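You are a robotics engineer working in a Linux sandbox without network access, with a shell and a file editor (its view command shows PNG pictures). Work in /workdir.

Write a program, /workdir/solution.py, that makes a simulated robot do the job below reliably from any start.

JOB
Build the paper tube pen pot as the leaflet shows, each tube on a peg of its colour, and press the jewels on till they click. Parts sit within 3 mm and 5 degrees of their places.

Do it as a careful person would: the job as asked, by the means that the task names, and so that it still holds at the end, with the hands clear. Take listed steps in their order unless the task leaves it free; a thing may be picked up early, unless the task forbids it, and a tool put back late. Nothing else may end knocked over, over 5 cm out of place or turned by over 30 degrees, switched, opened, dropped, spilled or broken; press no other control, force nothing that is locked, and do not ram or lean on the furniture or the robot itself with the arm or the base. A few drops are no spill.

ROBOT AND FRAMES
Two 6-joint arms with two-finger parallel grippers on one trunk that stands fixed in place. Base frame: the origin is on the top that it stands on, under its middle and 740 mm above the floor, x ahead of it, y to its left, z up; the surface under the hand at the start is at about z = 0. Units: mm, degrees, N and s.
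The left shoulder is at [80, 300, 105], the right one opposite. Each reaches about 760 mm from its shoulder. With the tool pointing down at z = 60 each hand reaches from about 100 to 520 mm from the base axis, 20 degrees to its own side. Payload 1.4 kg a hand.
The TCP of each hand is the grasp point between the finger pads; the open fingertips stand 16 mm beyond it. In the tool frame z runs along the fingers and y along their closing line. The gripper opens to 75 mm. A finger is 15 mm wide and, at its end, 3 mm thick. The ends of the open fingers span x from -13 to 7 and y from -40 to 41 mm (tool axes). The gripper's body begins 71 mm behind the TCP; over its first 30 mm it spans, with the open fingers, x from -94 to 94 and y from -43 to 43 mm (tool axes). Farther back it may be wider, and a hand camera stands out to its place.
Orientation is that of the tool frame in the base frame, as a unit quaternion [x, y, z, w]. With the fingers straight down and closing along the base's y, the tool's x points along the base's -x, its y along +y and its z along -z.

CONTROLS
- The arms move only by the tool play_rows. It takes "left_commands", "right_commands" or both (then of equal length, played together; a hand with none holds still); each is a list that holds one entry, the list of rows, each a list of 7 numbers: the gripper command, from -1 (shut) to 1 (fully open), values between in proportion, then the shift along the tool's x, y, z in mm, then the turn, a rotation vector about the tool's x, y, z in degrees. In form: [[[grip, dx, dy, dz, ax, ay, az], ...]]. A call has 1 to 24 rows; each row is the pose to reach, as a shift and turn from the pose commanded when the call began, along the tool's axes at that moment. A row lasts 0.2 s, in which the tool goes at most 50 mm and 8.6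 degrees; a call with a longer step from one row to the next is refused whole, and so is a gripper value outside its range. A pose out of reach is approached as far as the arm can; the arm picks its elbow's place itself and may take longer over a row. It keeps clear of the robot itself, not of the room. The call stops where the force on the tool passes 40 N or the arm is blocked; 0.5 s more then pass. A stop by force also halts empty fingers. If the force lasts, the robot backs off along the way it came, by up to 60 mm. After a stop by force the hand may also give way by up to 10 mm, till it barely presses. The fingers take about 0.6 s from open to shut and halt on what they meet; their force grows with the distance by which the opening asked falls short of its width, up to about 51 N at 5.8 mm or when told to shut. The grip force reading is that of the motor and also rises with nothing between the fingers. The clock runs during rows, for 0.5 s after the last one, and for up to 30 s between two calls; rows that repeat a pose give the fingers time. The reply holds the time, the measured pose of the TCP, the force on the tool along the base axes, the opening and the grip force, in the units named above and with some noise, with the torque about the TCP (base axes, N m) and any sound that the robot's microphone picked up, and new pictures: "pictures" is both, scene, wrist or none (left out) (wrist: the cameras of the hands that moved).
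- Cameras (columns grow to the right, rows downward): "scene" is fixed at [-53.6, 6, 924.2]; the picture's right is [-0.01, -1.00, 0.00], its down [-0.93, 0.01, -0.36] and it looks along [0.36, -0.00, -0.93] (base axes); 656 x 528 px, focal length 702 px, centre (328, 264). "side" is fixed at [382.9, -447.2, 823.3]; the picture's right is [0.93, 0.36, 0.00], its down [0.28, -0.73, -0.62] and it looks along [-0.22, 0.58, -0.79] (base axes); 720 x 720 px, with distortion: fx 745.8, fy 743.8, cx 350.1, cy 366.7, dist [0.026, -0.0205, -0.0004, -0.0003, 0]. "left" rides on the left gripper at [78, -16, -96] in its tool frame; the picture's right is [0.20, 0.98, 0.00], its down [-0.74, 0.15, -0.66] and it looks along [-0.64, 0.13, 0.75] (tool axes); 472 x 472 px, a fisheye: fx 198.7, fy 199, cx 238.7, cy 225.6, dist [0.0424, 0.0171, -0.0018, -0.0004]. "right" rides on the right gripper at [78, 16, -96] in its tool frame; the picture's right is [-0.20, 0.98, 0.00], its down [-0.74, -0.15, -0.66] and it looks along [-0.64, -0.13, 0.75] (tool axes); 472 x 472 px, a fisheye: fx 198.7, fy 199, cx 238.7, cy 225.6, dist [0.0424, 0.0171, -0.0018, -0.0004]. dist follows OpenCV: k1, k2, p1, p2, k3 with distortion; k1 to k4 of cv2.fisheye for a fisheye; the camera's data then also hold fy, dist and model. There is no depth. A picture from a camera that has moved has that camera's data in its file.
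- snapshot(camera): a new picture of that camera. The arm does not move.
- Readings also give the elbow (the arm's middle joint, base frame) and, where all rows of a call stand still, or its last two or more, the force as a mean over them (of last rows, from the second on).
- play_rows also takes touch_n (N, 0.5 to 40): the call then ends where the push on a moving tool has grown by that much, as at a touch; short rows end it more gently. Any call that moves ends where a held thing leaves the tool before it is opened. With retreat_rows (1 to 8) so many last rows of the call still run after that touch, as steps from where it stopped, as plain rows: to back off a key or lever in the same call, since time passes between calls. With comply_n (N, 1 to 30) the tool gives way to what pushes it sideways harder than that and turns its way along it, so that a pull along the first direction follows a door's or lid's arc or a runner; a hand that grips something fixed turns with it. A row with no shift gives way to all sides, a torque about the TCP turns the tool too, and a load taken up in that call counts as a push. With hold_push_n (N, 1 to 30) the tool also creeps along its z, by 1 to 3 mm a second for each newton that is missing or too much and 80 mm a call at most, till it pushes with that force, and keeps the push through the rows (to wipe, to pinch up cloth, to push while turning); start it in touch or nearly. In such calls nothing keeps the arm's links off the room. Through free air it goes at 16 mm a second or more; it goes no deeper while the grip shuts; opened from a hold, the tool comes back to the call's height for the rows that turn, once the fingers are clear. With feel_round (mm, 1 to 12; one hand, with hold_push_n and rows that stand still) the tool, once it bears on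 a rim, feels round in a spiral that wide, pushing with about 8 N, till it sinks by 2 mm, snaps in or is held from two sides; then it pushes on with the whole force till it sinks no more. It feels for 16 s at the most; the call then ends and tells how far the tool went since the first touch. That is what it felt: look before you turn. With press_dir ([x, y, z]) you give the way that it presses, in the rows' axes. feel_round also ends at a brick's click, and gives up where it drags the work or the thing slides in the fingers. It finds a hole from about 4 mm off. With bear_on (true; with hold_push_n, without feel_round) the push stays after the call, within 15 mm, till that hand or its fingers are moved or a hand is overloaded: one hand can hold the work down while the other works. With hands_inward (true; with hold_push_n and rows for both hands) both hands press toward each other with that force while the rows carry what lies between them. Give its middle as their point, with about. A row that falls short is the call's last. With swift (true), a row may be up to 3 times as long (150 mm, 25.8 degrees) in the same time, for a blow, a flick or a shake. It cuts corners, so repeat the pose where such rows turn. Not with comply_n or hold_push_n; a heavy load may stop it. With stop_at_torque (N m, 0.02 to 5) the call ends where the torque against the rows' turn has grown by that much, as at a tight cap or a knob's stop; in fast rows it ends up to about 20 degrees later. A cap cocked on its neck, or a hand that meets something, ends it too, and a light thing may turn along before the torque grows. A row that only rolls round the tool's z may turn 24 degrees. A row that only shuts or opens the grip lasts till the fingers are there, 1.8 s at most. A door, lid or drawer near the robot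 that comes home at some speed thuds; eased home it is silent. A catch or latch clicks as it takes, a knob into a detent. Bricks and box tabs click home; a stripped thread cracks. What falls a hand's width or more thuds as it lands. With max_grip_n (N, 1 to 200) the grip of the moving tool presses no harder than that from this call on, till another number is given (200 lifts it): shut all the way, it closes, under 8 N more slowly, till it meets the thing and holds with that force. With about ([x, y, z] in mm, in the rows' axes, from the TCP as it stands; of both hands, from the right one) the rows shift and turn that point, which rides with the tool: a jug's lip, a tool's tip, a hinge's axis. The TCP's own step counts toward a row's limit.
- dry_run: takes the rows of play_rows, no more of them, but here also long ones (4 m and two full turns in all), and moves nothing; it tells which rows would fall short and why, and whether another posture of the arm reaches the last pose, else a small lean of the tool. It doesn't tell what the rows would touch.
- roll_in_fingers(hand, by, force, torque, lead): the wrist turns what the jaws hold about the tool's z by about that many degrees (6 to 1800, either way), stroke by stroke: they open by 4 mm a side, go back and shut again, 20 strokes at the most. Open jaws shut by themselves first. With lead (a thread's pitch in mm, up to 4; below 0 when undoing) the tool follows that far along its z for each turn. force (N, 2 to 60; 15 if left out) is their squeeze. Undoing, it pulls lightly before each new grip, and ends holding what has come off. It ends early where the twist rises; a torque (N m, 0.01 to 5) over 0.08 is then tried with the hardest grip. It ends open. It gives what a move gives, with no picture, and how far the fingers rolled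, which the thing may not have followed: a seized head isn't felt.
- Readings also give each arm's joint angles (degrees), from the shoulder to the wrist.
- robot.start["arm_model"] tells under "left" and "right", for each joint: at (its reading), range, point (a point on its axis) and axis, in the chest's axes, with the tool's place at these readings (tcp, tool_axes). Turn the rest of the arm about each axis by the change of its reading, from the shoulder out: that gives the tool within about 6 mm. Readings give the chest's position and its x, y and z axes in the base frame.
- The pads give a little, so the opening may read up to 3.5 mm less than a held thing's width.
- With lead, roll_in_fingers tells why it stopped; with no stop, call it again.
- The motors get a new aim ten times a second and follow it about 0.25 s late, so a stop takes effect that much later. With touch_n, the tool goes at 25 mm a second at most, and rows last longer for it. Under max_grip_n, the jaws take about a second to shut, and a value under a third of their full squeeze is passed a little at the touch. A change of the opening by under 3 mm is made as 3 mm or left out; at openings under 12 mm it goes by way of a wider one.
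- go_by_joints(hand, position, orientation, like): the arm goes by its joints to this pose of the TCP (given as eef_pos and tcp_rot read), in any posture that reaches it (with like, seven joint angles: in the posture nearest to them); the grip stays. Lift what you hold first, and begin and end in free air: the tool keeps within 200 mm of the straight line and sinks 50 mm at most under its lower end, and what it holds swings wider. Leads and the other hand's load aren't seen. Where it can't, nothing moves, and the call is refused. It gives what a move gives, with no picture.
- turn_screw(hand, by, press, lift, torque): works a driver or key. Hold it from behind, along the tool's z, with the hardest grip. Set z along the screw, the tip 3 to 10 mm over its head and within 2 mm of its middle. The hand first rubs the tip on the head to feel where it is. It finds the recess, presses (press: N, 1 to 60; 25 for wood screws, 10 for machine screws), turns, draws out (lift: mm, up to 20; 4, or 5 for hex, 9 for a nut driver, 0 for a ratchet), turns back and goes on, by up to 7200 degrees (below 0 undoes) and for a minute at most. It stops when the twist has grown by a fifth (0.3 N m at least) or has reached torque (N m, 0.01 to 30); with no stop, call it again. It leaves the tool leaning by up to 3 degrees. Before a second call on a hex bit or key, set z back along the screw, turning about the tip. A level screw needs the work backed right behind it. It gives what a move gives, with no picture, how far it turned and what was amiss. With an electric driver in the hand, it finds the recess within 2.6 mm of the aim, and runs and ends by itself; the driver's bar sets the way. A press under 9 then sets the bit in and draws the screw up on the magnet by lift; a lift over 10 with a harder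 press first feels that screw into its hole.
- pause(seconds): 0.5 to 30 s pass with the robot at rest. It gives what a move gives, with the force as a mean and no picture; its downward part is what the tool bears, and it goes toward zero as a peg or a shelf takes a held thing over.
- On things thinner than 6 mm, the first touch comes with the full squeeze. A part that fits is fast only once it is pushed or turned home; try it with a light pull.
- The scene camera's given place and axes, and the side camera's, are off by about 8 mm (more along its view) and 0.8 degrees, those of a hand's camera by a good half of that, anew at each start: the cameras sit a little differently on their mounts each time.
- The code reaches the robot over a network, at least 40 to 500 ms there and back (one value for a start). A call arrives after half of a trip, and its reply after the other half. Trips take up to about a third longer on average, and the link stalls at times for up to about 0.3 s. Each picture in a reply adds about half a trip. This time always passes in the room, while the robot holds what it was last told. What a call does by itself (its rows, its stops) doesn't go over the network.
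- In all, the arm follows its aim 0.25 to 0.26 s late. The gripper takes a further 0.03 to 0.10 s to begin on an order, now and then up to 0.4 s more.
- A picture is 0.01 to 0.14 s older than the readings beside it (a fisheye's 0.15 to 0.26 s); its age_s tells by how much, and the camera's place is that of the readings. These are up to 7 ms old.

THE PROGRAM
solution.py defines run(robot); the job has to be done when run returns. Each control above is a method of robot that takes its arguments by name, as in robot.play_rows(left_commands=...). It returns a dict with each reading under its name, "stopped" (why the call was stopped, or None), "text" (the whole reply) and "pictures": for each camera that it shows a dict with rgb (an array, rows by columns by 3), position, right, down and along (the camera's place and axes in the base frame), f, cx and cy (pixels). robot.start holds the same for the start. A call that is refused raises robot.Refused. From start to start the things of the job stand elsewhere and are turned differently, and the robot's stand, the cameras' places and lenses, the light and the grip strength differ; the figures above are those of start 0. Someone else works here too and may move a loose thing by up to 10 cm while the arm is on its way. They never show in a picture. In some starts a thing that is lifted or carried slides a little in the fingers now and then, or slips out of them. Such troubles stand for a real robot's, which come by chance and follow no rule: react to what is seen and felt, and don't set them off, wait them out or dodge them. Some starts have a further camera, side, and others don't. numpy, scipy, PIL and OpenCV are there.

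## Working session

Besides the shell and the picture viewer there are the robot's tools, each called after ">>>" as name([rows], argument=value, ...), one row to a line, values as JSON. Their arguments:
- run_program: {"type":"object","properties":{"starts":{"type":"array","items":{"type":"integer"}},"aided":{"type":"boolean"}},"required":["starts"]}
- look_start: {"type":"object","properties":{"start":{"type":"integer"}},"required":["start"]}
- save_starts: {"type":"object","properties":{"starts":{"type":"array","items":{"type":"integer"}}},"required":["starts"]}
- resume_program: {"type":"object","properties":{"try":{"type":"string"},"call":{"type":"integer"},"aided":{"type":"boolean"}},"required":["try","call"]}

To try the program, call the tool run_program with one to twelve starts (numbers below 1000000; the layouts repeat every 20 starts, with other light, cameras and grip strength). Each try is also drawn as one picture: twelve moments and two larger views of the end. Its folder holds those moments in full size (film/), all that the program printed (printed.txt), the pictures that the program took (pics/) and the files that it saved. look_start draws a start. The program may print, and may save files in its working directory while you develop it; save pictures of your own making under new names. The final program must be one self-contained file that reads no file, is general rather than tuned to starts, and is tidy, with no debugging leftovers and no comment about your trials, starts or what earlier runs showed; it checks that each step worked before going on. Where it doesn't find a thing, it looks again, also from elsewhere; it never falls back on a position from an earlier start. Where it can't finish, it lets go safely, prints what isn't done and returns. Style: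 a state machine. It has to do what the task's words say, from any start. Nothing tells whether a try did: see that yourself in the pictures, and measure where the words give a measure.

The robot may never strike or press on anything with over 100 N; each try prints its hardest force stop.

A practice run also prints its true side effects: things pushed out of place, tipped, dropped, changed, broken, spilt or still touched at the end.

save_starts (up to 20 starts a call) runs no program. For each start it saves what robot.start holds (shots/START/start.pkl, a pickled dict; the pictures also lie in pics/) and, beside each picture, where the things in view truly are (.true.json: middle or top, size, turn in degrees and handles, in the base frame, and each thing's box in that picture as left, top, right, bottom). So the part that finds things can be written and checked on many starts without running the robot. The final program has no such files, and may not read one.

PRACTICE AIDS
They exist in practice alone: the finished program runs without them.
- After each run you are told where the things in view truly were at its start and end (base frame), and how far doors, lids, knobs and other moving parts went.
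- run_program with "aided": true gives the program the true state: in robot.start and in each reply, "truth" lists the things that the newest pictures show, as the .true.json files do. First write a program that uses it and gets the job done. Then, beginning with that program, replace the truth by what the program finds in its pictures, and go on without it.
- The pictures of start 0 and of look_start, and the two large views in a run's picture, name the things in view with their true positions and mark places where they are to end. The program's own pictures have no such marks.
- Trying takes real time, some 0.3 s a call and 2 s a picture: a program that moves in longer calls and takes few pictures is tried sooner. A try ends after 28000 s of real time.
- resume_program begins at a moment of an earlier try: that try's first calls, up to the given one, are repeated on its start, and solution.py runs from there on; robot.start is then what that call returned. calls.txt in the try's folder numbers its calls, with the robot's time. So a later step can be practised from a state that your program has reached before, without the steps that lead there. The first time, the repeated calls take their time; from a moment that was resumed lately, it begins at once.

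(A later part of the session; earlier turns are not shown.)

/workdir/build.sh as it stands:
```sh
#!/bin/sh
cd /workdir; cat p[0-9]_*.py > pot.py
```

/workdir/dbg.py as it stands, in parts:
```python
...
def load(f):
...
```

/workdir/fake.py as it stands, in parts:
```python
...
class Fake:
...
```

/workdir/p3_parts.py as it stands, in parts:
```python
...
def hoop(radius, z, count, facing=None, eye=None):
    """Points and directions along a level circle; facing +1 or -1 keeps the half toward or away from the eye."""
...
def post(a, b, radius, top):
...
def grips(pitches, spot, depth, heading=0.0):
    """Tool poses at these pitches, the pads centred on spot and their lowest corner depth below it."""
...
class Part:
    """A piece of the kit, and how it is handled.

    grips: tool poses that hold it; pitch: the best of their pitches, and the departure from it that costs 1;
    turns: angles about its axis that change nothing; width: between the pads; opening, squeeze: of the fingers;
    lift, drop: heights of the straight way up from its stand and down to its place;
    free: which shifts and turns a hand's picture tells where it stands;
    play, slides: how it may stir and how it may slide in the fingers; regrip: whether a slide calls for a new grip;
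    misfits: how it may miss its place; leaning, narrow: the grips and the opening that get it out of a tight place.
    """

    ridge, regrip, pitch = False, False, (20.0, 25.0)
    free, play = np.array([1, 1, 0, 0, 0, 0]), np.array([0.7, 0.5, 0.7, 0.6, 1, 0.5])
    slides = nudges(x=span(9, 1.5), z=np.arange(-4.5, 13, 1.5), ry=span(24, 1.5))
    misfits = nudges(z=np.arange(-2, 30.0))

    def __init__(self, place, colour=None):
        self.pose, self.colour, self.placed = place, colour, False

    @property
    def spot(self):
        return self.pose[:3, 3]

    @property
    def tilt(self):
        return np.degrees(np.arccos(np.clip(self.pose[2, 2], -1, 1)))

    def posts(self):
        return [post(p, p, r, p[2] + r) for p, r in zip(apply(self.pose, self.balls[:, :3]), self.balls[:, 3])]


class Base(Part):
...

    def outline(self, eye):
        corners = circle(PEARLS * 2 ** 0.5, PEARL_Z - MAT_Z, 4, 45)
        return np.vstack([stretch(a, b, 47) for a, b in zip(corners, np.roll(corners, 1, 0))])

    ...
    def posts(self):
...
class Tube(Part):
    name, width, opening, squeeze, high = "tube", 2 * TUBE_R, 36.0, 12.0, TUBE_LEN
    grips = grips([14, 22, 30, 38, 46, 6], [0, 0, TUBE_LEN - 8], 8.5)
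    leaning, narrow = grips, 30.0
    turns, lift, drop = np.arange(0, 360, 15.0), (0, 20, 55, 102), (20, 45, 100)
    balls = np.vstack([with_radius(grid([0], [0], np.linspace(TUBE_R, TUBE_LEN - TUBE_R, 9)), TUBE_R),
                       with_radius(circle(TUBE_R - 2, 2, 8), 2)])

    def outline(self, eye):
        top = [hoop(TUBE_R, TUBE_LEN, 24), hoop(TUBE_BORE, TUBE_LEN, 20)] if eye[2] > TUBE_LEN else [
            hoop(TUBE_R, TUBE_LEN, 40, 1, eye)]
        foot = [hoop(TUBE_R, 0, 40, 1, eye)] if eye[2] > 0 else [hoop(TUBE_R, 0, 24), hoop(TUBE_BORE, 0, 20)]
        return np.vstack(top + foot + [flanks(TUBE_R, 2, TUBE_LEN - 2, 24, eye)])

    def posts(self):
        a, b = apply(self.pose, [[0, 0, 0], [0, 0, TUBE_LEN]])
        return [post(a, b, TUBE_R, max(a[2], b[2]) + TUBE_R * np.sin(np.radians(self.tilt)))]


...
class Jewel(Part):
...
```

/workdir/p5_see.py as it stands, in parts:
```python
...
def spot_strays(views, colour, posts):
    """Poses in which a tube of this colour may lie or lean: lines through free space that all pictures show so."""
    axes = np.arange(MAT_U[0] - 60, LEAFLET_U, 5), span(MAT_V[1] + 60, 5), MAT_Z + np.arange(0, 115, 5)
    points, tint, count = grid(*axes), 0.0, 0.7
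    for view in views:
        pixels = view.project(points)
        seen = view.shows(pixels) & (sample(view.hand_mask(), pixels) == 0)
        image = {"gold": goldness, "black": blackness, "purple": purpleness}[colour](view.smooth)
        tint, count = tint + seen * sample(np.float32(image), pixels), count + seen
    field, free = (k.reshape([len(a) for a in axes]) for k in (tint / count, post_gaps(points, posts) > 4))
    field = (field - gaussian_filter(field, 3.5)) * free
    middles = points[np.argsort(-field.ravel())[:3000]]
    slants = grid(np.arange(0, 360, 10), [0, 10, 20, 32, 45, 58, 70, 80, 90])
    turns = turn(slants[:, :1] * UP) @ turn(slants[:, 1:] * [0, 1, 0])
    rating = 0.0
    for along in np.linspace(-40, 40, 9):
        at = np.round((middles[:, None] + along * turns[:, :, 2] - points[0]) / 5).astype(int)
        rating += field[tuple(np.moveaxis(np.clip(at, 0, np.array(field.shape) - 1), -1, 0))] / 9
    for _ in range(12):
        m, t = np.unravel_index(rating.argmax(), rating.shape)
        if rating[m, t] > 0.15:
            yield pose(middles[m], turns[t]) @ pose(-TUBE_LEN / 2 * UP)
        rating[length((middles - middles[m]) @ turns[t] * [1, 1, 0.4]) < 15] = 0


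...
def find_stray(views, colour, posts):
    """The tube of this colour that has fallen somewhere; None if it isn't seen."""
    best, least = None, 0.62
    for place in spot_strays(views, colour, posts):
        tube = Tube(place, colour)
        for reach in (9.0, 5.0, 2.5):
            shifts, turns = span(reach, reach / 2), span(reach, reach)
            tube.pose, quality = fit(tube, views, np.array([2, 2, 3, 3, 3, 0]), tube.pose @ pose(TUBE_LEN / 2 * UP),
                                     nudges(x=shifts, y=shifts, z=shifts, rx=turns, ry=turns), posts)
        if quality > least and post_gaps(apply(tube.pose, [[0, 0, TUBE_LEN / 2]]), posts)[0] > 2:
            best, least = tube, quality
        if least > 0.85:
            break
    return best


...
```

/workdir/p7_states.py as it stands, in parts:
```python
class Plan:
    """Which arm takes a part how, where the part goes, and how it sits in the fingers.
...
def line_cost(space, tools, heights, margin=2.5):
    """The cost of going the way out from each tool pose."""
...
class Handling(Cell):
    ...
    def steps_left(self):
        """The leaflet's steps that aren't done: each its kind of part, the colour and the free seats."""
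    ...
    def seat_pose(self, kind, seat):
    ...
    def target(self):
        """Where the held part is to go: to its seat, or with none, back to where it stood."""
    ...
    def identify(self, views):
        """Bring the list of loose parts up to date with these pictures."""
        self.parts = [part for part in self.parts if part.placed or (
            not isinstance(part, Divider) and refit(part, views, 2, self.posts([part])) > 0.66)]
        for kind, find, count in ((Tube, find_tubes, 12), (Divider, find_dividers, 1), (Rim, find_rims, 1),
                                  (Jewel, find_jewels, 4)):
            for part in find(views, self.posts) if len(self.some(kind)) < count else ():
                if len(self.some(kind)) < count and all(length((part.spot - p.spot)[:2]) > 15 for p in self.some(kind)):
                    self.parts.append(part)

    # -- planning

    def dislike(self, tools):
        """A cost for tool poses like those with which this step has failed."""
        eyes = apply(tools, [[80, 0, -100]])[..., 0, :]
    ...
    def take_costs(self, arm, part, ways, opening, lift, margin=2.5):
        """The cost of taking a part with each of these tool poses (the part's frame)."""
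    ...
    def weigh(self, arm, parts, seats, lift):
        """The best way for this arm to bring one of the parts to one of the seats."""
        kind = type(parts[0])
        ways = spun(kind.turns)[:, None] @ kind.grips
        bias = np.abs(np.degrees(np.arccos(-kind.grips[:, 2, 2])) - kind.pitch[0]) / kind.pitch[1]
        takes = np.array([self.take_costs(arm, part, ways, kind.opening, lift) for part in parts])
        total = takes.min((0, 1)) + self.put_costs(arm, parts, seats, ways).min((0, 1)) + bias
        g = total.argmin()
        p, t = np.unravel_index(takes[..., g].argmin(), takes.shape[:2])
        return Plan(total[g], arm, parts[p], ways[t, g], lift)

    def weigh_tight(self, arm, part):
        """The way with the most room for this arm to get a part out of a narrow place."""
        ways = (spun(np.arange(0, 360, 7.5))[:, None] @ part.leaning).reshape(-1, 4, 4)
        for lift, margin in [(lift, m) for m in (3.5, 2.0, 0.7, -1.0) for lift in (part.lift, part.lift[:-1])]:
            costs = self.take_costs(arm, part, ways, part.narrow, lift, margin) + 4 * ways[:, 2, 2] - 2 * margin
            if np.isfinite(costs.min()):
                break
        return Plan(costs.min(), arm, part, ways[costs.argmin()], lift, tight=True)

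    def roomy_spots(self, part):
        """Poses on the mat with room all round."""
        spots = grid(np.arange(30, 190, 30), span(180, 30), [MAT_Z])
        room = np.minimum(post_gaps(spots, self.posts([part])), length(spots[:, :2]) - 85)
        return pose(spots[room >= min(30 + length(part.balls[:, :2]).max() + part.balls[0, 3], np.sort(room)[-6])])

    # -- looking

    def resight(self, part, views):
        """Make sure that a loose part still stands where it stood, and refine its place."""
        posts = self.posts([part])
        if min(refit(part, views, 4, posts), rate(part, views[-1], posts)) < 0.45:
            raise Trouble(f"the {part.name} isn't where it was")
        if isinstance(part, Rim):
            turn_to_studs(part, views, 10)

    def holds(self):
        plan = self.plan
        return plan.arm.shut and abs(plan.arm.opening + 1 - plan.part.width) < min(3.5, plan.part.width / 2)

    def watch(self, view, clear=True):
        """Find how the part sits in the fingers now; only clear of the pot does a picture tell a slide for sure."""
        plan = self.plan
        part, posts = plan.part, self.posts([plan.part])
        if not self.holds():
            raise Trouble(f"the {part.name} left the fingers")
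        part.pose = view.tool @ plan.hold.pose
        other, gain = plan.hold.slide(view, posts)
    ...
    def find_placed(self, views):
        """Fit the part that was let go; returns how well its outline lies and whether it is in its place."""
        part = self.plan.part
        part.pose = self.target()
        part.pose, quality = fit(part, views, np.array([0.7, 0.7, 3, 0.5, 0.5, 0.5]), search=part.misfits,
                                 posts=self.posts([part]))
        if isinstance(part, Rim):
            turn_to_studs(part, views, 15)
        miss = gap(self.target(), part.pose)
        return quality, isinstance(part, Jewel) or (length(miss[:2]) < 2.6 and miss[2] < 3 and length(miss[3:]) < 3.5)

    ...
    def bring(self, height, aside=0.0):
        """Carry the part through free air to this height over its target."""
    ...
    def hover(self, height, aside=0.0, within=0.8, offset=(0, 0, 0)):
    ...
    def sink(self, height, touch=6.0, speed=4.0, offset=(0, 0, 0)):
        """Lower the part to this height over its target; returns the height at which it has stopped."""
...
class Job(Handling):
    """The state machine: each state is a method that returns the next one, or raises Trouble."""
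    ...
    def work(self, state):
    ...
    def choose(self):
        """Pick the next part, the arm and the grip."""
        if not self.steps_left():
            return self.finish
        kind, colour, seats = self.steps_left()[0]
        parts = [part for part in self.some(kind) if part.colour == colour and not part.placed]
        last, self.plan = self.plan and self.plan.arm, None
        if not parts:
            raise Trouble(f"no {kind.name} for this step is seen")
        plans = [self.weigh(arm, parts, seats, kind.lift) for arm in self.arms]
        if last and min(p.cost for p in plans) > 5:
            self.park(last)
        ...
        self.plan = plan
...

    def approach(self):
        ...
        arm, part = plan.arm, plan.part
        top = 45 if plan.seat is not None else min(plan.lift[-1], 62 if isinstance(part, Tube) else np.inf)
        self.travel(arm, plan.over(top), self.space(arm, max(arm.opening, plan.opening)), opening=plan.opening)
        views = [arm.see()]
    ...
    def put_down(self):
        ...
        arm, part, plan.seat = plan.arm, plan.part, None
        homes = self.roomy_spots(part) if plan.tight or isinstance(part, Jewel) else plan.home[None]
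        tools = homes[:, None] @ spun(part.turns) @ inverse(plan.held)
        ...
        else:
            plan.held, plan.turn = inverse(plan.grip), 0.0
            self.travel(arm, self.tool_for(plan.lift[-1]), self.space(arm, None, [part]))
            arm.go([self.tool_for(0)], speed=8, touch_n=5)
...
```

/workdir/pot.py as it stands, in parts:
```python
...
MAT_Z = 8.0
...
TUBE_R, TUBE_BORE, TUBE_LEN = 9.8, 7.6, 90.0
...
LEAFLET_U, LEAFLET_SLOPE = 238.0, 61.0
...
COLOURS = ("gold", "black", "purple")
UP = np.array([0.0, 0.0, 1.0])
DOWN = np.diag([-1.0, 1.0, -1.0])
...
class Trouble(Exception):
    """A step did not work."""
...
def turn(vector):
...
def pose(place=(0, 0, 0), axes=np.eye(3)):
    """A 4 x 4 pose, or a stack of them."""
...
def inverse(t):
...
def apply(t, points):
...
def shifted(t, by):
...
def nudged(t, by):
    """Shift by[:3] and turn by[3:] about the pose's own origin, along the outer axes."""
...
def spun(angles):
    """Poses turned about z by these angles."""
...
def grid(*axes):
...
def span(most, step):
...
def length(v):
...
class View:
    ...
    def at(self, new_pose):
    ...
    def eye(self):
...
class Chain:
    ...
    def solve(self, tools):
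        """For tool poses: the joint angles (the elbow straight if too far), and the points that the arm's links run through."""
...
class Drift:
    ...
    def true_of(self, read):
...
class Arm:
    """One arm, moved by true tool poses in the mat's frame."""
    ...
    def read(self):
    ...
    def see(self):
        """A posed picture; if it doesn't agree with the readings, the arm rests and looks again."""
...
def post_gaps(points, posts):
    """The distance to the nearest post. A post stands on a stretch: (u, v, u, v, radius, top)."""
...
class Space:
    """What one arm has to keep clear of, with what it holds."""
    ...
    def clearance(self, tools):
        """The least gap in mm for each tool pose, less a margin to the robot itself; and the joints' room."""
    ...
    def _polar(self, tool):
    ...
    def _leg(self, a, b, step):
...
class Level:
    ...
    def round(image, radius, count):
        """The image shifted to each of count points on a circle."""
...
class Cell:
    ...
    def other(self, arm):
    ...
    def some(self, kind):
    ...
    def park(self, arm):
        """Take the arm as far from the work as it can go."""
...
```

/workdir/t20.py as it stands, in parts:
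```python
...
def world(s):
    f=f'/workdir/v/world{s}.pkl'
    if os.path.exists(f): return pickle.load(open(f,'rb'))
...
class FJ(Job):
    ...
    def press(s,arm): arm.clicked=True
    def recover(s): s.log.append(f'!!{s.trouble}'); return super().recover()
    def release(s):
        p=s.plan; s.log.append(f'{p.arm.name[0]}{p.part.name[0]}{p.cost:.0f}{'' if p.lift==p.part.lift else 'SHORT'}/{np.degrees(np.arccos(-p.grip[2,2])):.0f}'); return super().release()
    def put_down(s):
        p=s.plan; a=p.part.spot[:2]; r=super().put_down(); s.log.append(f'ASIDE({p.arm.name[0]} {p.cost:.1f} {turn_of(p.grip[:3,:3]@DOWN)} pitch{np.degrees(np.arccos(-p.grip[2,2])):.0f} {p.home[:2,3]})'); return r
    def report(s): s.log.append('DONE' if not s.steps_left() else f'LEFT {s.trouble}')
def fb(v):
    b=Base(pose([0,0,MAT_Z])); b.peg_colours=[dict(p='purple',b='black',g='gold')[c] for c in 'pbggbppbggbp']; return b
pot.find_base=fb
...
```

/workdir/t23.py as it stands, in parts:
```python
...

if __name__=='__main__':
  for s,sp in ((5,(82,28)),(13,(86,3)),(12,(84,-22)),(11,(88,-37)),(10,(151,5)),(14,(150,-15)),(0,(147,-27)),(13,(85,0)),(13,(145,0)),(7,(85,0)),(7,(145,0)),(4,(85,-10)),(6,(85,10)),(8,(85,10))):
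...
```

```bash
cd /workdir && python - <<'E'
def sub(f,a,b,n=1):
    s=open(f).read(); assert s.count(a)==n,(f,a,s.count(a)); open(f,'w').write(s.replace(a,b))
sub('p5_see.py','''    field, free = (k.reshape([len(a) for a in axes]) for k in (tint / count, post_gaps(points, posts) > 4))
''','''    free = (post_gaps(points, posts) > 4) & (points[:, 2] > MAT_Z)
    field, free = (k.reshape([len(a) for a in axes]) for k in (tint / count, free))
''')
sub('p5_see.py','best, least = None, 0.62','best, least = None, 0.74')
sub('p3_parts.py','''    def outline(self, eye):
        top = [hoop(TUBE_R, TUBE_LEN, 24)''','''    @property
    def free(self):
        return np.array([1, 1, 1, 1, 1, 0]) if self.tilt > 1 else Part.free

    def outline(self, eye):
        top = [hoop(TUBE_R, TUBE_LEN, 24)''')
sub('p7_states.py','''                    self.parts.append(part)

''','''                    self.parts.append(part)
        for colour in COLOURS:
            if sum(tube.colour == colour for tube in self.some(Tube)) < 4:
                self.parts += filter(None, [find_stray(views, colour, self.posts())])

''')
sub('p7_states.py','''    def roomy_spots(self, part):''','''    def weigh_fallen(self, arm, tube):
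        """The best way for this arm to pick up a fallen tube by one end, so that it can be stood on the other."""
        heading = np.degrees(np.arctan2(tube.pose[1, 2], tube.pose[0, 2]))
        space, homes, plans = self.space(arm, tube.width + 13, [tube]), self.roomy_spots(tube), []
        homes = homes[np.linspace(0, len(homes) - 1, 6).astype(int), None] @ spun(tube.turns[::2])
        for place in (tube.pose, tube.pose @ pose(TUBE_LEN * UP, DOWN)):
            tools = np.vstack([grips(span(36, 6), apply(place, [0, 0, TUBE_LEN - far]), 7.0, heading + side)
                               for far in (13, 24, 36) for side in (0, 180)])
            ways = inverse(tube.pose) @ tools
            takes = self.take_costs(arm, tube, ways, tube.narrow, tube.lift) + length(tools[:, :3, 3] - apply(place, TUBE_LEN * UP)) / 20
            live = np.isfinite(takes)
            if live.any():
                takes[live] += line_cost(space, homes[:, :, None] @ inverse(place) @ tools[live], (0, 45)).min((0, 1))
            plans.append((takes.min(), place, tools[takes.argmin()], live.any()))
        return plans

    def roomy_spots(self, part):''')
E
./build.sh; cat > t45.py <<'E'
# feasibility of standing a fallen tube up, over layouts
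import sys,time
from fake import *
np.set_printoptions(precision=0,suppress=True)
rng=np.random.default_rng(int(sys.argv[1])); n=ok=anyt=0
for s in range(int(sys.argv[2]),int(sys.argv[3])):
    m,P=pickle.load(open(f'v/world{s}.pkl','rb'))
    R=Fake(s); j=Job(R); j.arms=[Arm(R,nm,m) for nm in('left','right')]
    j.base=Base(pose([0,0,MAT_Z])); j.base.peg_colours=[dict(p='purple',b='black',g='gold')[c] for c in 'pbggbppbggbp']
    j.parts=P
    for a in j.arms: j.park(a)
    T=j.some(Tube); j.fixtures=[post(t.spot,t.spot,7,MAT_Z+30) for t in T]; homes=[t.pose for t in T]
    out=[]
    for k in range(4):
        for t,h in zip(T,homes): t.pose=h
        order=sorted(T,key=lambda t:COLOURS.index(t.colour)+rng.random()*.9); st=rng.integers(12)
        seats=sorted(range(12),key=lambda i:COLOURS.index(j.base.peg_colours[i])+rng.random()*.9)
        for t,i in zip(order[:st],seats): t.pose=j.seat_pose(Tube,i)
        tube=order[st]; h=tube.spot.copy()
        while True:
            c=h*rng.uniform(.3,1)+rng.normal(size=3)*45; c[2]=MAT_Z+TUBE_R
            tube.pose=pose(c)@spun(rng.uniform(0,360))@pose(axes=turn([0,90,0]))@pose(-45*UP)
            if post_gaps(apply(tube.pose,tube.balls[:9,:3]),j.posts([tube])).min()>TUBE_R-2: break
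        t=time.time(); r=[p for a in j.arms for p in j.weigh_fallen(a,tube)]
        best=min(r,key=lambda p:p[0]); n+=1; ok+=np.isfinite(best[0]); anyt+=any(p[3] for p in r)
        out.append(f'{c[:2]} '+(f'{best[0]:.1f}/{np.degrees(np.arcsin(-best[2][2,0])):.0f}' if np.isfinite(best[0]) else 'TAKEONLY' if any(p[3] for p in r) else 'NONE'))
    print(s,' | '.join(out),f'{time.time()-t:.1f}s',flush=True)
print(n,ok,anyt)
E
(python t45.py 1 0 10 > v/o1.txt &  python t45.py 2 10 20 > v/o2.txt; wait); cat v/o1.txt v/o2.txt
```

```text
0 [ -85. -157.] 7.3/36 | [  55. -157.] 3.1/-24 | [90. 90.] 7.2/30 | [-59. -78.] TAKEONLY 0.2s
1 [-121.  108.] TAKEONLY | [ -93. -104.] 5.9/36 | [-79.  65.] 4.7/-24 | [62. 97.] TAKEONLY 0.1s
2 [-116. -101.] 7.5/36 | [ -84. -201.] TAKEONLY | [-31. -85.] NONE | [  -9. -127.] NONE 0.1s
3 [ 25. 100.] TAKEONLY | [-66. -95.] 4.3/-24 | [  92. -118.] 5.0/36 | [  -6. -276.] 3.2/-30 0.5s
4 [-181.   -2.] NONE | [-81. 102.] 3.5/-36 | [-74. 128.] NONE | [-105.  102.] 8.5/30 0.1s
5 [-85. -99.] 7.9/30 | [-61.  73.] 9.2/30 | [-114.  -90.] TAKEONLY | [-80.  -9.] NONE 0.2s
6 [-28. 146.] 11.2/36 | [ -94. -133.] 4.0/-18 | [ -54. -100.] 7.6/36 | [-112.  135.] 5.4/-18 0.3s
7 [-116.  221.] 6.3/-30 | [ -20. -173.] NONE | [  33. -117.] NONE | [ -1. 112.] NONE 0.2s
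8 [-39.  88.] NONE | [ -69. -121.] 8.5/24 | [ -28. -121.] NONE | [  41. -140.] 6.3/30 0.1s
9 [ -14. -168.] 8.9/36 | [ 47. 226.] 3.6/-30 | [-90.  49.] 9.3/30 | [ -64. -181.] 2.9/-30 0.2s
40 24 30
10 [ 93. 169.] TAKEONLY | [-61.  55.] NONE | [-85.  71.] 3.2/-24 | [ 49. -78.] TAKEONLY 0.2s
11 [-88. -90.] 7.0/30 | [-141.  165.] 10.8/30 | [47. 76.] NONE | [ 70. -95.] 5.2/36 0.2s
12 [ -14. -178.] NONE | [-15. 119.] NONE | [ 35. 134.] TAKEONLY | [ 78. 110.] TAKEONLY 0.1s
13 [  68. -130.] 3.5/-24 | [ 76. -97.] TAKEONLY | [84. 90.] TAKEONLY | [ -59. -283.] 3.9/-30 0.3s
14 [-73.  48.] TAKEONLY | [ 69. 173.] TAKEONLY | [-112.  -22.] TAKEONLY | [ -67. -121.] 6.5/36 0.2s
15 [141. -62.] NONE | [ 36. 111.] NONE | [-20. -98.] NONE | [-144. -122.] 7.6/36 0.3s
16 [-55.  72.] 3.0/-24 | [-55. 140.] NONE | [  5. 197.] NONE | [-71.  57.] 9.4/24 0.3s
17 [  6. 282.] TAKEONLY | [-55. 211.] NONE | [ -66. -142.] 9.6/24 | [-77. 187.] NONE 0.0s
18 [  59. -174.] 3.5/-30 | [ 52. -73.] TAKEONLY | [ -19. -128.] NONE | [ 86. 206.] 3.1/-36 0.5s
19 [  43. -135.] 3.3/-24 | [23. 81.] NONE | [ 12. 140.] NONE | [ -13. -112.] NONE 0.1s
40 14 25
```

```bash
cd /workdir && cat > t46.py <<'E'
# stand-up feasibility against heading at the roomiest spots
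import sys,time
from fake import *
np.set_printoptions(precision=0,suppress=True)
for s in range(int(sys.argv[1]),int(sys.argv[2])):
    m,P=pickle.load(open(f'v/world{s}.pkl','rb'))
    R=Fake(s); j=Job(R); j.arms=[Arm(R,nm,m) for nm in('left','right')]
    j.base=Base(pose([0,0,MAT_Z])); j.parts=P
    for a in j.arms: j.park(a)
    tube=j.some(Tube)[0]; j.fixtures=[post(t.spot,t.spot,7,MAT_Z+30) for t in j.some(Tube)]
    spots = grid(np.arange(30, 190, 30), span(180, 30), [MAT_Z])
    room = np.minimum(post_gaps(spots, j.posts([tube])), length(spots[:, :2]) - 85); room=np.minimum(room,LEAFLET_U-spots[:,0])
    out=[]
    for k in np.argsort(-room)[[0,2]]:
        c=spots[k]+TUBE_R*UP; row=[]
        for h in range(0,180,22):
            tube.pose=pose(c)@spun(float(h))@pose(axes=turn([0,90,0]))@pose(-45*UP)
            b=min(p[0] for a in j.arms for p in j.weigh_fallen(a,tube)); row.append(f'{b:.0f}' if np.isfinite(b) else '-')
        out.append(f'{c[:2]} r{room[k]:.0f} '+' '.join(row))
    print(s,f'yaw{j.arms[0].ahead:.0f}',' | '.join(out),flush=True)
E
(python t46.py 0 10 > v/o1.txt &  python t46.py 10 20 > v/o2.txt; wait); cat v/o1.txt v/o2.txt
```

```text
0 yaw0 [ 180. -150.] r58 - - 5 5 4 7 6 5 - | [150. -90.] r52 5 - - 5 5 3 - - 6
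1 yaw-0 [180.   0.] r58 - - - - 5 - - - - | [180. -30.] r58 - - - 5 4 - - - -
2 yaw-0 [180.   0.] r58 - - - - 5 - - - - | [ 180. -180.] r55 - - 4 5 3 - 5 5 -
3 yaw-0 [ 150. -180.] r88 - - 5 5 5 4 6 - - | [ 120. -150.] r73 - - - 5 5 3 - 6 -
4 yaw0 [ 150. -180.] r68 - - 5 4 3 3 6 - - | [180. -30.] r53 - - - 5 5 5 - - -
5 yaw-0 [ 120. -180.] r99 - - 5 5 3 3 5 - - | [ 150. -150.] r74 - - - 4 4 3 6 6 -
6 yaw-1 [  90. -180.] r67 - - 5 6 3 3 - - - | [  90. -150.] r58 - - - 5 3 3 - - -
7 yaw45 [ 120. -180.] r84 - - - - - - - - - | [ 120. -120.] r70 7 - - - - - 4 7 7
8 yaw-0 [180.  30.] r58 - - - - 5 5 - - - | [  90. -180.] r57 - - 5 6 5 3 4 - -
9 yaw-1 [ 120. -120.] r74 - - - 5 3 3 6 5 - | [  90. -150.] r70 - - - 5 3 3 - - -
10 yaw1 [180. -60.] r48 - 9 5 5 5 - - - - | [180. -90.] r42 5 9 5 5 5 - - - 6
11 yaw-0 [ 120. -150.] r99 - - - 5 3 3 6 5 - | [ 150. -150.] r88 - - - 5 3 - 5 5 -
12 yaw-0 [  90. -150.] r68 - - - 5 3 3 - - - | [  90. -180.] r65 - - 5 6 3 3 - - -
13 yaw0 [ 120. -150.] r99 - - - 5 5 3 9 6 - | [ 120. -120.] r85 - - - 5 5 3 6 6 -
14 yaw0 [ 120. -180.] r84 - - 5 6 4 3 6 - - | [  90. -150.] r66 - - - 5 4 3 5 - -
15 yaw0 [ 120. -180.] r99 - - 5 5 5 3 6 - - | [ 150. -150.] r69 - - - 5 5 3 - 5 -
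16 yaw1 [ 150. -120.] r80 - - - 4 4 4 - 8 - | [ 150. -150.] r68 - - - 4 5 3 - 5 -
17 yaw-1 [  90. -120.] r65 - - - - 5 3 5 - - | [150. -90.] r48 5 - - 4 5 5 - - 5
18 yaw0 [ 150. -180.] r84 - - 5 6 5 3 5 - - | [  90. -180.] r66 - - 6 5 5 3 - - -
19 yaw0 [180.  30.] r58 - - - - 5 5 - - - | [ 180. -180.] r58 - - 5 6 4 - 5 6 -
```

```bash
cd /workdir && python - <<'E'
def sub(f,a,b,n=1):
    s=open(f).read(); assert s.count(a)==n,(f,a,s.count(a)); open(f,'w').write(s.replace(a,b))
s=open('p7_states.py').read()
a=s.index('    def weigh_tight('); b=s.index('    # -- looking')
s=s[:a]+'''    def weigh_tight(self, arm, part):
        """The way with the most room for this arm to get a part out of a narrow place, or a fallen tube on its feet."""
        ways = part.tight_grips()
        for lift, margin in [(lift, m) for m in (3.5, 2.0, 0.7, -1.0) for lift in (part.lift, part.lift[:-1])]:
            costs = self.take_costs(arm, part, ways, part.narrow, lift, margin) + 4 * (part.pose @ ways)[:, 2, 2] - 2 * margin
            if np.isfinite(costs.min()):
                break
        live = np.isfinite(costs)
        if part.fallen and live.any():
            spots = self.roomy_spots(part)
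            homes = spots[::len(spots) // 5, None] @ Tube.ends
            tools = (homes.reshape(-1, 1, 4, 4) @ spun(part.turns[::2]))[:, :, None] @ ways[live]
            costs[live] += line_cost(self.space(arm, part.width + 13, [part]), tools, (0, 45)).min((0, 1)).clip(0, 15)
        return Plan(costs.min(), arm, part, ways[costs.argmin()], lift, tight=True)

    def roomy_spots(self, part):
        """Poses on the mat with room all round."""
        spots = grid(np.arange(30, 190, 30), span(180, 30), [MAT_Z])
        room = np.minimum(post_gaps(spots, self.posts([part])), length(spots[:, :2]) - 85)
        return pose(spots[room >= min(30 + length(part.balls[:, :2]).max() + part.balls[0, 3], np.sort(room)[-6])])

    def resting_places(self):
        """Sets of poses in which the held part may be set down, the better set first.

        A fallen tube that can't be stood on end is laid across before the robot, from where it can.
        """
        plan = self.plan
        if not plan.tight and not isinstance(plan.part, Jewel):
            return [plan.home[None]]
        spots = self.roomy_spots(plan.part)
        if not isinstance(plan.part, Tube):
            return [spots]
        lying = pose(TUBE_R * UP) @ spun(plan.arm.ahead) @ pose([0, TUBE_LEN / 2, 0], turn([90, 0, 0]))
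        return [(homes[:, None] @ Tube.ends).reshape(-1, 4, 4) for homes in (spots, spots @ lying)]

'''+s[b:]
a=s.index('        homes = self.roomy_spots(part) if plan.tight'); b=s.index('        else:\n            plan.held, plan.turn = inverse(plan.grip)')
s=s[:a]+'''        for homes in self.resting_places():
            tools = homes[:, None] @ spun(part.turns) @ inverse(plan.held)
            costs = line_cost(self.space(arm, part.width + 13, [part]), tools, plan.lift)
            h, t = np.unravel_index((costs + length(tools[..., :2, 3] - [130, 0]) / 150).argmin(), costs.shape)
            if np.isfinite(costs.min()):
                plan.home, plan.turn = homes[h], part.turns[t]
                self.bring(plan.lift[-1])
                self.hover(40, within=1.5)
                self.sink(-2, 5)
                break
'''+s[b:]
open('p7_states.py','w').write(s)
sub('p7_states.py','''        takes = np.array([self.take_costs(arm, part, ways, kind.opening, lift) for part in parts])
''','''        takes = np.array([self.take_costs(arm, part, ways, kind.opening, lift) for part in parts])
        takes[[part.fallen for part in parts]] = np.inf
''')
sub('p7_states.py','''        last, self.plan = self.plan and self.plan.arm, None
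''','''        parts = [part for part in parts if length(apply(part.pose, part.balls[:, :3])[:, :2]).min() < BASE_HALF] or parts
        last, self.plan = self.plan and self.plan.arm, None
''')
sub('p7_states.py','''        top = 45 if plan.seat is not None else min(plan.lift[-1], 62 if isinstance(part, Tube) else np.inf)
''','''        top = min(plan.lift[-1], 62) if isinstance(part, Tube) and not part.fallen else plan.lift[-1]
        top = top if plan.seat is None else 45
''')
sub('p3_parts.py','''    def posts(self):
        return [post(p, p, r, p[2] + r)''','''    @property
    def fallen(self):
        return self.tilt > 12

    def tight_grips(self):
        return (spun(np.arange(0, 360, 7.5))[:, None] @ self.leaning).reshape(-1, 4, 4)

    def posts(self):
        return [post(p, p, r, p[2] + r)''')
sub('p3_parts.py','''    leaning, narrow = grips, 30.0
''','''    leaning, narrow, ends = grips, 30.0, np.array([np.eye(4), pose(TUBE_LEN * UP, DOWN)])
''')
sub('p3_parts.py','''        return np.array([1, 1, 1, 1, 1, 0]) if self.tilt > 1 else Part.free
''','''        return np.array([1, 1, 1, 1, 1, 0]) if 1 < self.tilt < 179 else Part.free

    def tight_grips(self):
        if not self.fallen:
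            return super().tight_grips()
        heading = np.degrees(np.arctan2(self.pose[1, 2], self.pose[0, 2]))
        spots = apply(self.pose, grid([0], [0], np.linspace(13, TUBE_LEN - 13, 7)))
        return inverse(self.pose) @ np.vstack([grips(span(36, 6), spot, 6.5, heading + h) for spot in spots for h in (0, 180)])
''')
E
grep -n "tilt" p[0-9]_*.py
```

```text
p3_parts.py:71:    def tilt(self):
p3_parts.py:76:        return self.tilt > 12
p3_parts.py:114:        return np.array([1, 1, 1, 1, 1, 0]) if 1 < self.tilt < 179 else Part.free
p3_parts.py:131:        return [post(a, b, TUBE_R, max(a[2], b[2]) + TUBE_R * np.sin(np.radians(self.tilt)))]
p3_parts.py:175:        if self.tilt > 20:
```

```bash
cd /workdir && python - <<'E'
def sub(f,a,b,n=1):
    s=open(f).read(); assert s.count(a)==n,(f,a,s.count(a)); open(f,'w').write(s.replace(a,b))
sub('p3_parts.py','if 1 < self.tilt < 179 else','if self.tilt > 3 else')
sub('p3_parts.py','''    misfits: how it may miss its place; leaning, narrow: the grips and the opening that get it out of a tight place.
''','''    misfits: how it may miss its place; leaning, narrow: the grips and the opening that get it out of a tight place;
    ends: the ways up in which it can stand.
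''')
sub('p3_parts.py','''    ridge, regrip, pitch = False, False, (20.0, 25.0)
''','''    ridge, regrip, pitch, ends = False, False, (20.0, 25.0), np.eye(4)[None]
''')
sub('p7_states.py','@ Tube.ends\n','@ part.ends\n')
sub('p7_states.py','''        spots = self.roomy_spots(plan.part)
        if not isinstance(plan.part, Tube):
            return [spots]
        lying = pose(TUBE_R * UP) @ spun(plan.arm.ahead) @ pose([0, TUBE_LEN / 2, 0], turn([90, 0, 0]))
        return [(homes[:, None] @ Tube.ends).reshape(-1, 4, 4) for homes in (spots, spots @ lying)]
''','''        lying = pose(TUBE_R * UP) @ spun(plan.arm.ahead) @ pose([0, TUBE_LEN / 2, 0], turn([90, 0, 0]))
        return [(self.roomy_spots(plan.part)[:, None] @ way @ plan.part.ends).reshape(-1, 4, 4)
                for way in [np.eye(4)] + [lying] * isinstance(plan.part, Tube)]
''')
sub('p7_states.py','''        part.pose = self.target()
        return self.finish if''','''        part.pose = max(self.target() @ part.ends, key=lambda t: t[2, 2])
        return self.finish if''')
E
./build.sh; cat > t47.py <<'E'
# Monte-Carlo of the planner: noisy holds, offsets, slips and moved things; no perception
import sys,time,os,types,pot,traceback
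from fake import *
np.set_printoptions(precision=0,suppress=True)
Fake.Refused=type('Refused',(Exception,),{})
seed=int(sys.argv[1]); FALL=float(os.environ.get('FALL',0))
Arm.see=lambda self,view=None: types.SimpleNamespace(tool=self.tool,eye=(self.tool@self.mount)[:3,3])
Arm.picture=lambda self: None
Arm.posed=lambda self,view,wide: Arm.see(self)
Arm.calibrate=lambda self,v: True
pot.rate=lambda *a: 1.; pot.refit=lambda *a: 1.
pot.Hold=lambda part,view,posts: types.SimpleNamespace(pose=nudged(inverse(view.tool)@part.pose,np.r_[rng.normal(size=3)*[.7,.7,.6],rng.normal(size=3)*.3]))
def free_pose(j,part,make):
    for _ in range(3000):
        part.pose=make(); b=apply(part.pose,part.balls[:,:3])
        if (post_gaps(b,j.posts([part]))-part.balls[:,3]).min()>(-2 if part.name=='tube' else 3) and b[:,0].max()<212 and b[:,0].min()>-75 and abs(b[:,1]).max()<250: return
    raise SystemExit('no free pose')
class FJ(Job):
    def overview(s): return []
    def identify(s,v): s.parts=s.world
    def resight(s,*a): pass
    def holds(s): return s.plan.arm.shut and not s.lost
    def watch(s,view,clear=True): s.plan.part.pose=view.tool@s.plan.held
    def follow_rim(s,v): pass
    def follow_base(s,v): pass
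    def follow_crown(s,v): return None,0
    def find_placed(s,v): s.plan.part.pose=s.target(); return 1.,True
    def press(s,arm): arm.clicked=True
    def recover(s):
        if not s.lost: s.log.append(f'!!{s.trouble}')
        r=super().recover(); s.lost=False; return r
    def approach(s):
        p=s.plan.part
        if p.name in('rim','jewel') and rng.random()<.12:
            h=p.pose; free_pose(s,p,lambda: shifted(h,turn([0,0,rng.uniform(0,360)])@[rng.uniform(30,100),0,0])); s.log.append(f'MOVE{p.spot[:2]}'); s.lost=True; raise Trouble('moved')
        return super().approach()
    def carry(s):
        s.n+=1; p=s.plan.part
        if s.n in s.slips and p.name!='divider':
            h=s.plan.home; at=lambda: np.r_[h[:2,3]*rng.uniform(.4,1)+rng.normal(size=2)*25,MAT_Z]
            if p.name=='tube' and rng.random()<FALL: free_pose(s,p,lambda: pose(at()+TUBE_R*UP)@spun(rng.uniform(0,360))@pose(axes=turn([0,90,0]))@pose(-45*UP))
            else: free_pose(s,p,lambda: pose(at())@spun(rng.uniform(0,360)))
            s.log.append(f'SLIP{"-FALL" if p.fallen else ""}{apply(p.pose,[0,0,p.high/2])[:2]}'); s.lost=True; raise Trouble('slip')
        return super().carry()
    def release(s):
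        p=s.plan; s.log.append(p.part.name[0]+(f'{p.cost:.0f}' if p.cost>6 else '')); return super().release()
    def put_down(s):
        p=s.plan; r=super().put_down(); s.log.append(f'ASIDE({p.arm.name[0]}{p.cost:.0f}{" lying" if p.part.fallen else ""} {p.part.spot[:2]})'); return r
    def report(s): s.log.append('DONE' if not s.steps_left() else f'LEFT {s.trouble}')
def fb(v):
    b=Base(pose([0,0,MAT_Z])); b.peg_colours=[dict(p='purple',b='black',g='gold')[c] for c in 'pbggbppbggbp']; return b
pot.find_base=fb
def make(s):
    global rng
    rng=np.random.default_rng([seed,s]); m,P=pickle.load(open(f'v/world{s}.pkl','rb'))
    m=nudged(m,rng.normal(size=6)*[5,5,0,0,0,1])
    R=Fake(s); j=FJ(R); j.world=P; j.log=[]; j.lost=False; j.n=0; j.slips=set(rng.integers(1,19,2)); j.arms=[Arm(R,n,m) for n in('left','right')]
    j.parts=P; j.base=fb(0)
    if len(j.some(Jewel))<4:
        P.append(Jewel(None)); free_pose(j,P[-1],lambda: pose([rng.uniform(90,210),rng.uniform(-200,200),MAT_Z]))
    j.parts=[]; j.base=None
    for a in j.arms:
        d=a.drift; d.hand=nudged(np.eye(4),rng.normal(size=6)*[2,2,2,2,2,2]); d.stand=nudged(np.eye(4),rng.normal(size=6)*[4,4,3,.5,.5,.5])
        d.true_of=lambda r,d=d: d.stand@r@d.hand; d.read_of=lambda t,d=d: inverse(d.stand)@t@inverse(d.hand); a.tool=inverse(m)@d.true_of(a.read)
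    return j
if __name__=='__main__':
    for s in map(int,sys.argv[2:]):
        j=make(s); t=time.time()
        try: j.work(j.survey)
        except Exception: j.log.append(traceback.format_exc()[-500:])
        print(seed,s,' '.join(j.log).replace('t t','tt').replace('t t','tt')[:600],'...'+j.log[-1][:60] if len(' '.join(j.log))>600 else '',flush=True)
E
(python t47.py 1 $(seq 0 19) > v/o1.txt &  FALL=1 python t47.py 2 $(seq 0 19) > v/o2.txt; wait); cat v/o1.txt v/o2.txt
```

```text
1 0 tttt SLIP[ -15. -135.] tttttttt r d j j j j DONE 
1 1 t SLIP[ -24. -111.] ttttttttttt r d j j j j DONE 
1 2 t SLIP[-48. -98.] SLIP[  4. 139.] ttttttttttt r d j j j j DONE 
1 3 ttttttttt SLIP[ -8. -91.] ttt MOVE[152. 157.] r d j SLIP[121. -61.] j j j DONE 
1 4 tt SLIP[ 46. 100.] t SLIP[-64. 175.] ttttttttt r d j j j j DONE 
1 5 tttttttt SLIP[ -14. -213.] t SLIP[  3. 205.] ttt r d j j MOVE[149. -21.] j6 ASIDE(l-8 [180.   0.]) j DONE 
1 6 tt SLIP[ 43. 136.] t SLIP[ -2. 176.] ttttttttt r d MOVE[168.  16.] j MOVE[ 111. -114.] j MOVE[144. -13.] j MOVE[114. -39.] j DONE 
1 7 tttttt SLIP[ -6. 123.] ttt SLIP[-14. 106.] ttt MOVE[133. 182.] r d j j j j DONE 
1 8 tttttttttttt SLIP[ 85. 134.] MOVE[128.  96.] r d j MOVE[ 198. -216.] SLIP[168. -49.] j j j DONE 
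1 9 SLIP[13. 96.] tttttttttttt r d j SLIP[125. 116.] j j j DONE 
1 10 tttttttttttt r d j SLIP[130. -63.] j j j DONE 
1 11 SLIP[ 40. -93.] tttttttttttt SLIP[119. 162.] r d j j j ASIDE(r-8 [150. -60.]) j DONE 
1 12 tttttttttt SLIP[-40. -94.] tt r d j MOVE[ 178. -244.] MOVE[ 149. -198.] j SLIP[113. -47.] j MOVE[102. -96.] MOVE[185. -99.] j DONE 
1 13 SLIP[ 37. 129.] tttt SLIP[ -19. -107.] tttttttt r d j MOVE[128. 114.] j j ASIDE(l-4 [180.   0.]) MOVE[97. -7.] ASIDE(l1 [97. -7.]) ASIDE(l1 [97. -7.]) ASIDE(l1 [180.  30.]) j DONE 
1 14 tttt SLIP[ -29. -136.] ttttttt SLIP[-20. 107.] t r d j j j j DONE 
1 15 tttttttt SLIP[ -4. 148.] tt SLIP[ -26. -108.] tt r d MOVE[139. -99.] j j MOVE[179.  23.] j j DONE 
1 16 tttttt SLIP[  -7. -196.] tttttt r d j SLIP[122. -90.] j j j DONE 
1 17 ttttttt SLIP[23. 93.] ttttt r d j MOVE[  77. -165.] j j j DONE 
1 18 tttttttttttt r d SLIP[ 73. -97.] SLIP[ 79. -46.] j j j ASIDE(r-8 [120. -90.]) j DONE 
1 19 ttt SLIP[ -8. 187.] ttttt SLIP[-29.  98.] tttt r d j j j j DONE 
2 0 ttt SLIP-FALL[  3. 142.] !!no arm can bring a tube to its place !!no arm can bring a tube to its place !!no arm can bring a tube to its place !!no arm can bring a tube to its place LEFT no arm can bring a tube to its place 
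2 1 SLIP-FALL[31. 83.] ttt !!no arm can bring a tube to its place !!no arm can bring a tube to its place !!no arm can bring a tube to its place !!no arm can bring a tube to its place LEFT no arm can bring a tube to its place 
2 2 tttt SLIP-FALL[  72. -128.] ttt ASIDE(l-3 [180.  30.]) tt SLIP-FALL[-31. -89.] tt ASIDE(r-8 [180.   0.]) t r d MOVE[ 139. -196.] MOVE[201.  34.] j j j MOVE[204. 156.] j DONE 
2 3 tttttttttttt r d j j SLIP[150.   4.] SLIP[159.  22.] j j DONE 
2 4 tt SLIP-FALL[ -39. -137.] t !!there is no free way !!there is no free way !!there is no free way !!there is no free way LEFT there is no free way 
2 5 tttttttttttt r d SLIP[63. 76.] SLIP[ 28. 147.] j MOVE[-57. 145.] j j6 MOVE[149.   2.] j DONE 
2 6 t SLIP-FALL[ 10. -85.] tt ASIDE(r6 lying [  92. -105.]) ASIDE(r-8 [120. -90.]) tttttt SLIP-FALL[ 22. 132.] tt !!there is no free way !!there is no free way !!there is no free way !!there is no free way !!there is no free way !!there is no free way !!there is no free way !!there is no free way LEFT there is no free way 
2 7 tt SLIP-FALL[ 32. 165.] t ASIDE(r16 lying [ 57. -89.]) !!there is no free way ASIDE(r-5 [120. -90.]) ttt SLIP-FALL[  43. -160.] t !!there is no free way !!there is no free way !!there is no free way !!there is no free way ASIDE(l7 lying [  57. -149.]) LEFT there is no free way 
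2 8 tttttttt SLIP-FALL[ 58. 206.] tt SLIP-FALL[-55. 111.] ASIDE(l-4 [180. -90.]) t ASIDE(l11 lying [181.  75.]) ASIDE(l-7 [150.  60.]) t r d j j j j DONE 
2 9 SLIP-FALL[ 42. 137.] ttt !!no arm can bring a tube to its place !!no arm can bring a tube to its place !!no arm can bring a tube to its place !!no arm can bring a tube to its place LEFT no arm can bring a tube to its place 
2 10 tttttttttttt r d j SLIP[ 70. -58.] j j ASIDE(r-7 [180.   0.]) j DONE 
2 11 ttttttttt SLIP-FALL[-5. 90.] t SLIP-FALL[ -65. -161.] !!there is no free way !!there is no free way !!there is no free way !!there is no free way !!there is no free way !!there is no free way !!there is no free way LEFT there is no free way 
2 12 tttttt SLIP-FALL[ 0. 83.] t !!no arm can bring a tube to its place !!no arm can bring a tube to its place !!no arm can bring a tube to its place !!no arm can bring a tube to its place LEFT no arm can bring a tube to its place 
2 13 tttttt SLIP-FALL[ -11. -160.] t !!there is no free way !!there is no free way !!there is no free way !!there is no free way !!there is no free way !!there is no free way !!there is no free way !!there is no free way LEFT there is no free way 
2 14 tttttttttt SLIP-FALL[ -2. 136.] t ASIDE(l7 lying [ 41. 121.]) ASIDE(l7 lying [ 41. 121.]) ASIDE(l7 lying [ 41. 121.]) ASIDE(l7 lying [ 41. 121.]) ASIDE(l7 lying [ 41. 121.]) ASIDE(l7 lying [ 41. 121.]) ASIDE(l7 lying [ 41. 121.]) ASIDE(l7 lying [ 41. 121.]) ASIDE(l7 lying [ 41. 121.]) LEFT slip 
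2 15 ttt SLIP-FALL[-17. -97.] ASIDE(l13 lying [  89. -105.]) !!there is no free way !!there is no free way !!there is no free way !!there is no free way !!there is no free way !!there is no free way LEFT there is no free way 
2 16 tt SLIP-FALL[-34. -83.] t !!there is no free way !!there is no free way !!there is no free way !!there is no free way !!there is no free way !!there is no free way !!there is no free way !!there is no free way LEFT there is no free way 
2 17 tttttttt SLIP-FALL[ 75. 196.] ttt ASIDE(l-8 [120. -90.]) t MOVE[160. 142.] r d j SLIP[  45. -132.] j j j DONE 
2 18 tttttttttttt r d j j SLIP[187. -38.] SLIP[205. -58.] j j DONE 
2 19 ttttttt SLIP-FALL[ 4. 91.] !!no arm can bring a tube to its place !!no arm can bring a tube to its place !!no arm can bring a tube to its place !!no arm can bring a tube to its place LEFT no arm can bring a tube to its place 
```

```bash
cd /workdir && cat > t48.py <<'E'
import sys,os
os.environ['FALL']='1'
from t47 import *
old=Space.route
class Stop(BaseException): pass
def route(self,goal,margin=8.0):
    try: return old(self,goal,margin)
    except Trouble as e:
        who=[f.name for f in traceback.extract_stack()[-4:-1]]
        if 'visit' in who: raise
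        g,r=self.clearance(np.array([self.arm.tool,goal])); ch=self.arm.chain
        print(who,self.arm.name,e,'\n  from',self._polar(self.arm.tool),'to',self._polar(goal),'gaps',g,'room',r,'\n  joints',ch.solve(self.arm.mat@np.array([self.arm.tool,goal]))[0].tolist() and ch.solve(self.arm.mat@np.array([self.arm.tool,goal]))[0].round().tolist())
        t=self._leg(self._polar(self.arm.tool),self._polar(goal),30.); g,r=self.clearance(t); print('  direct gaps',g,'room',r)
        raise Stop
Space.route=route
for s in map(int,sys.argv[2:]):
    j=make(s); print('--',s)
    try: j.work(j.survey)
    except Stop: pass
print(j.arms[0].chain.range.round().tolist())
E
python t48.py 2 4 6 7 11 13 15 16
```

```text
-- 4
['approach', 'approach', 'travel'] left there is no free way 
  from [ 32. 210. 215.   0. -32.   0.] to [-73. 439.  83.  99.  24.  -0.] gaps [28. -7.] room [20. 11.] 
  joints [[-30.0, -29.0, 108.0, 69.0, 90.0, -0.0], [61.0, 39.0, 69.0, 74.0, 66.0, 85.0]]
  direct gaps [34. 35. 35. 35. 35. 35. 35. 35. 35. 35. 35. 35. 35. 35. 35. 35. 35. 35. 35. 27. 17.  4. 13. -0. -4. -3. -5. -3. -7.] room [19. 19. 19. 18. 17. 16. 15. 14. 13. 12. 11.  9.  8.  7.  6.  5.  4.  3.  2.  2.  2.  2.  2.  2.  3.  5.  6.  8. 11.]
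-- 6
['put_down', 'bring', 'travel'] left there is no free way 
  from [-41. 275. 130.  20. -30.   0.] to [ -45.  540.  183. -120.   60.   -1.] gaps [35. 35.] room [43.  4.] 
  joints [[41.0, -16.0, 119.0, 49.0, 101.0, 20.0], [60.0, 44.0, 59.0, 57.0, 148.0, -113.0]]
  direct gaps [ 35.  35.  30.  24. -99. -99. -99. -99. -99. -99. -99. -99.  35.] room [ 37.  28.  17.   4. -10. -28. -30. -31. -30. -27. -22. -15.   4.]
-- 7
['approach', 'approach', 'travel'] right there is no free way 
  from [  1. 210. 260.   0. -32.   0.] to [  91.  185.  129. -134.   30.    0.] gaps [35. 27.] room [ 6. 12.] 
  joints [[-45.0, -24.0, 94.0, 78.0, 90.0, 0.0], [3.0, -32.0, 137.0, 74.0, 60.0, 94.0]]
  direct gaps [34. 26. 22. 18. 17. 19. 24. 32. 35. 35. 35. 27.] room [ 2. -2. -5. -7. -8. -8. -7. -4. -1.  3.  7. 12.]
-- 11
['put_down', 'bring', 'travel'] right there is no free way 
  from [ 32. 201. 131.  58. -18.   0.] to [  29.  413.  194. -104.   72.    0.] gaps [35. 35.] room [13. 11.] 
  joints [[29.0, -19.0, 118.0, 72.0, 74.0, -59.0], [5.0, 41.0, 71.0, 96.0, 20.0, 60.0]]
  direct gaps [ 35.  35.  35.  35.  35. -99. -99. -99. -99. -99. -99. -99. -99.  35.] room [ 14.  12.   7.   1.  -7. -15. -22. -30. -35. -36. -32. -25. -13.  11.]
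-- 13
['put_down', 'bring', 'travel'] right there is no free way 
  from [ 58. 363. 130.  68.   6.   0.] to [  32.  439.  130. -122.    6.    0.] gaps [19. 35.] room [7. 3.] 
  joints [[67.0, 28.0, 70.0, 85.0, 95.0, -59.0], [25.0, 30.0, 66.0, 80.0, 84.0, 115.0]]
  direct gaps [ 17.  15.  16.  18. -99. -99. -99. -99. -99. -99.  35.  35.  35.  35.] room [  3.  -1.  -5.  -9. -13. -16. -18. -18. -15. -11.  -7.  -4.   0.   3.]
-- 15
['put_down', 'bring', 'travel'] right there is no free way 
  from [ 43. 433. 130.  48. -36.   0.] to [  37.  437.  162. -112.   54.   -0.] gaps [35. 35.] room [36. 13.] 
  joints [[35.0, 21.0, 81.0, 55.0, 61.0, -49.0], [14.0, 31.0, 80.0, 69.0, 36.0, 90.0]]
  direct gaps [ 35.  35.  35.  35. -99. -99. -99. -99. -99. -99. -99. -99.  35.  35.] room [ 34.  27.  17.   4. -17. -22. -26. -29. -32. -33. -33. -31.  -8.  13.]
-- 16
['put_down', 'bring', 'travel'] right there is no free way 
  from [ 61. 345. 131.  78. -24.  -0.] to [  36.  369.  191. -112.   67.   -0.] gaps [35. 35.] room [ 9. 12.] 
  joints [[55.0, 14.0, 87.0, 76.0, 66.0, -82.0], [8.0, 22.0, 96.0, 76.0, 24.0, 75.0]]
  direct gaps [ 28.   8.  -6.   9. -99. -99. -99. -99. -99. -99. -99. -99. -99. -99.  35.  35.] room [ 12.  10.   6.  -1. -11. -25. -37. -40. -43. -45. -47. -48. -36. -24. -10.  12.]
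[[-148.0, 173.0], [-88.0, 118.0], [29.0, 175.0], [-88.0, 88.0], [2.0, 178.0], [-118.0, 118.0]]
```

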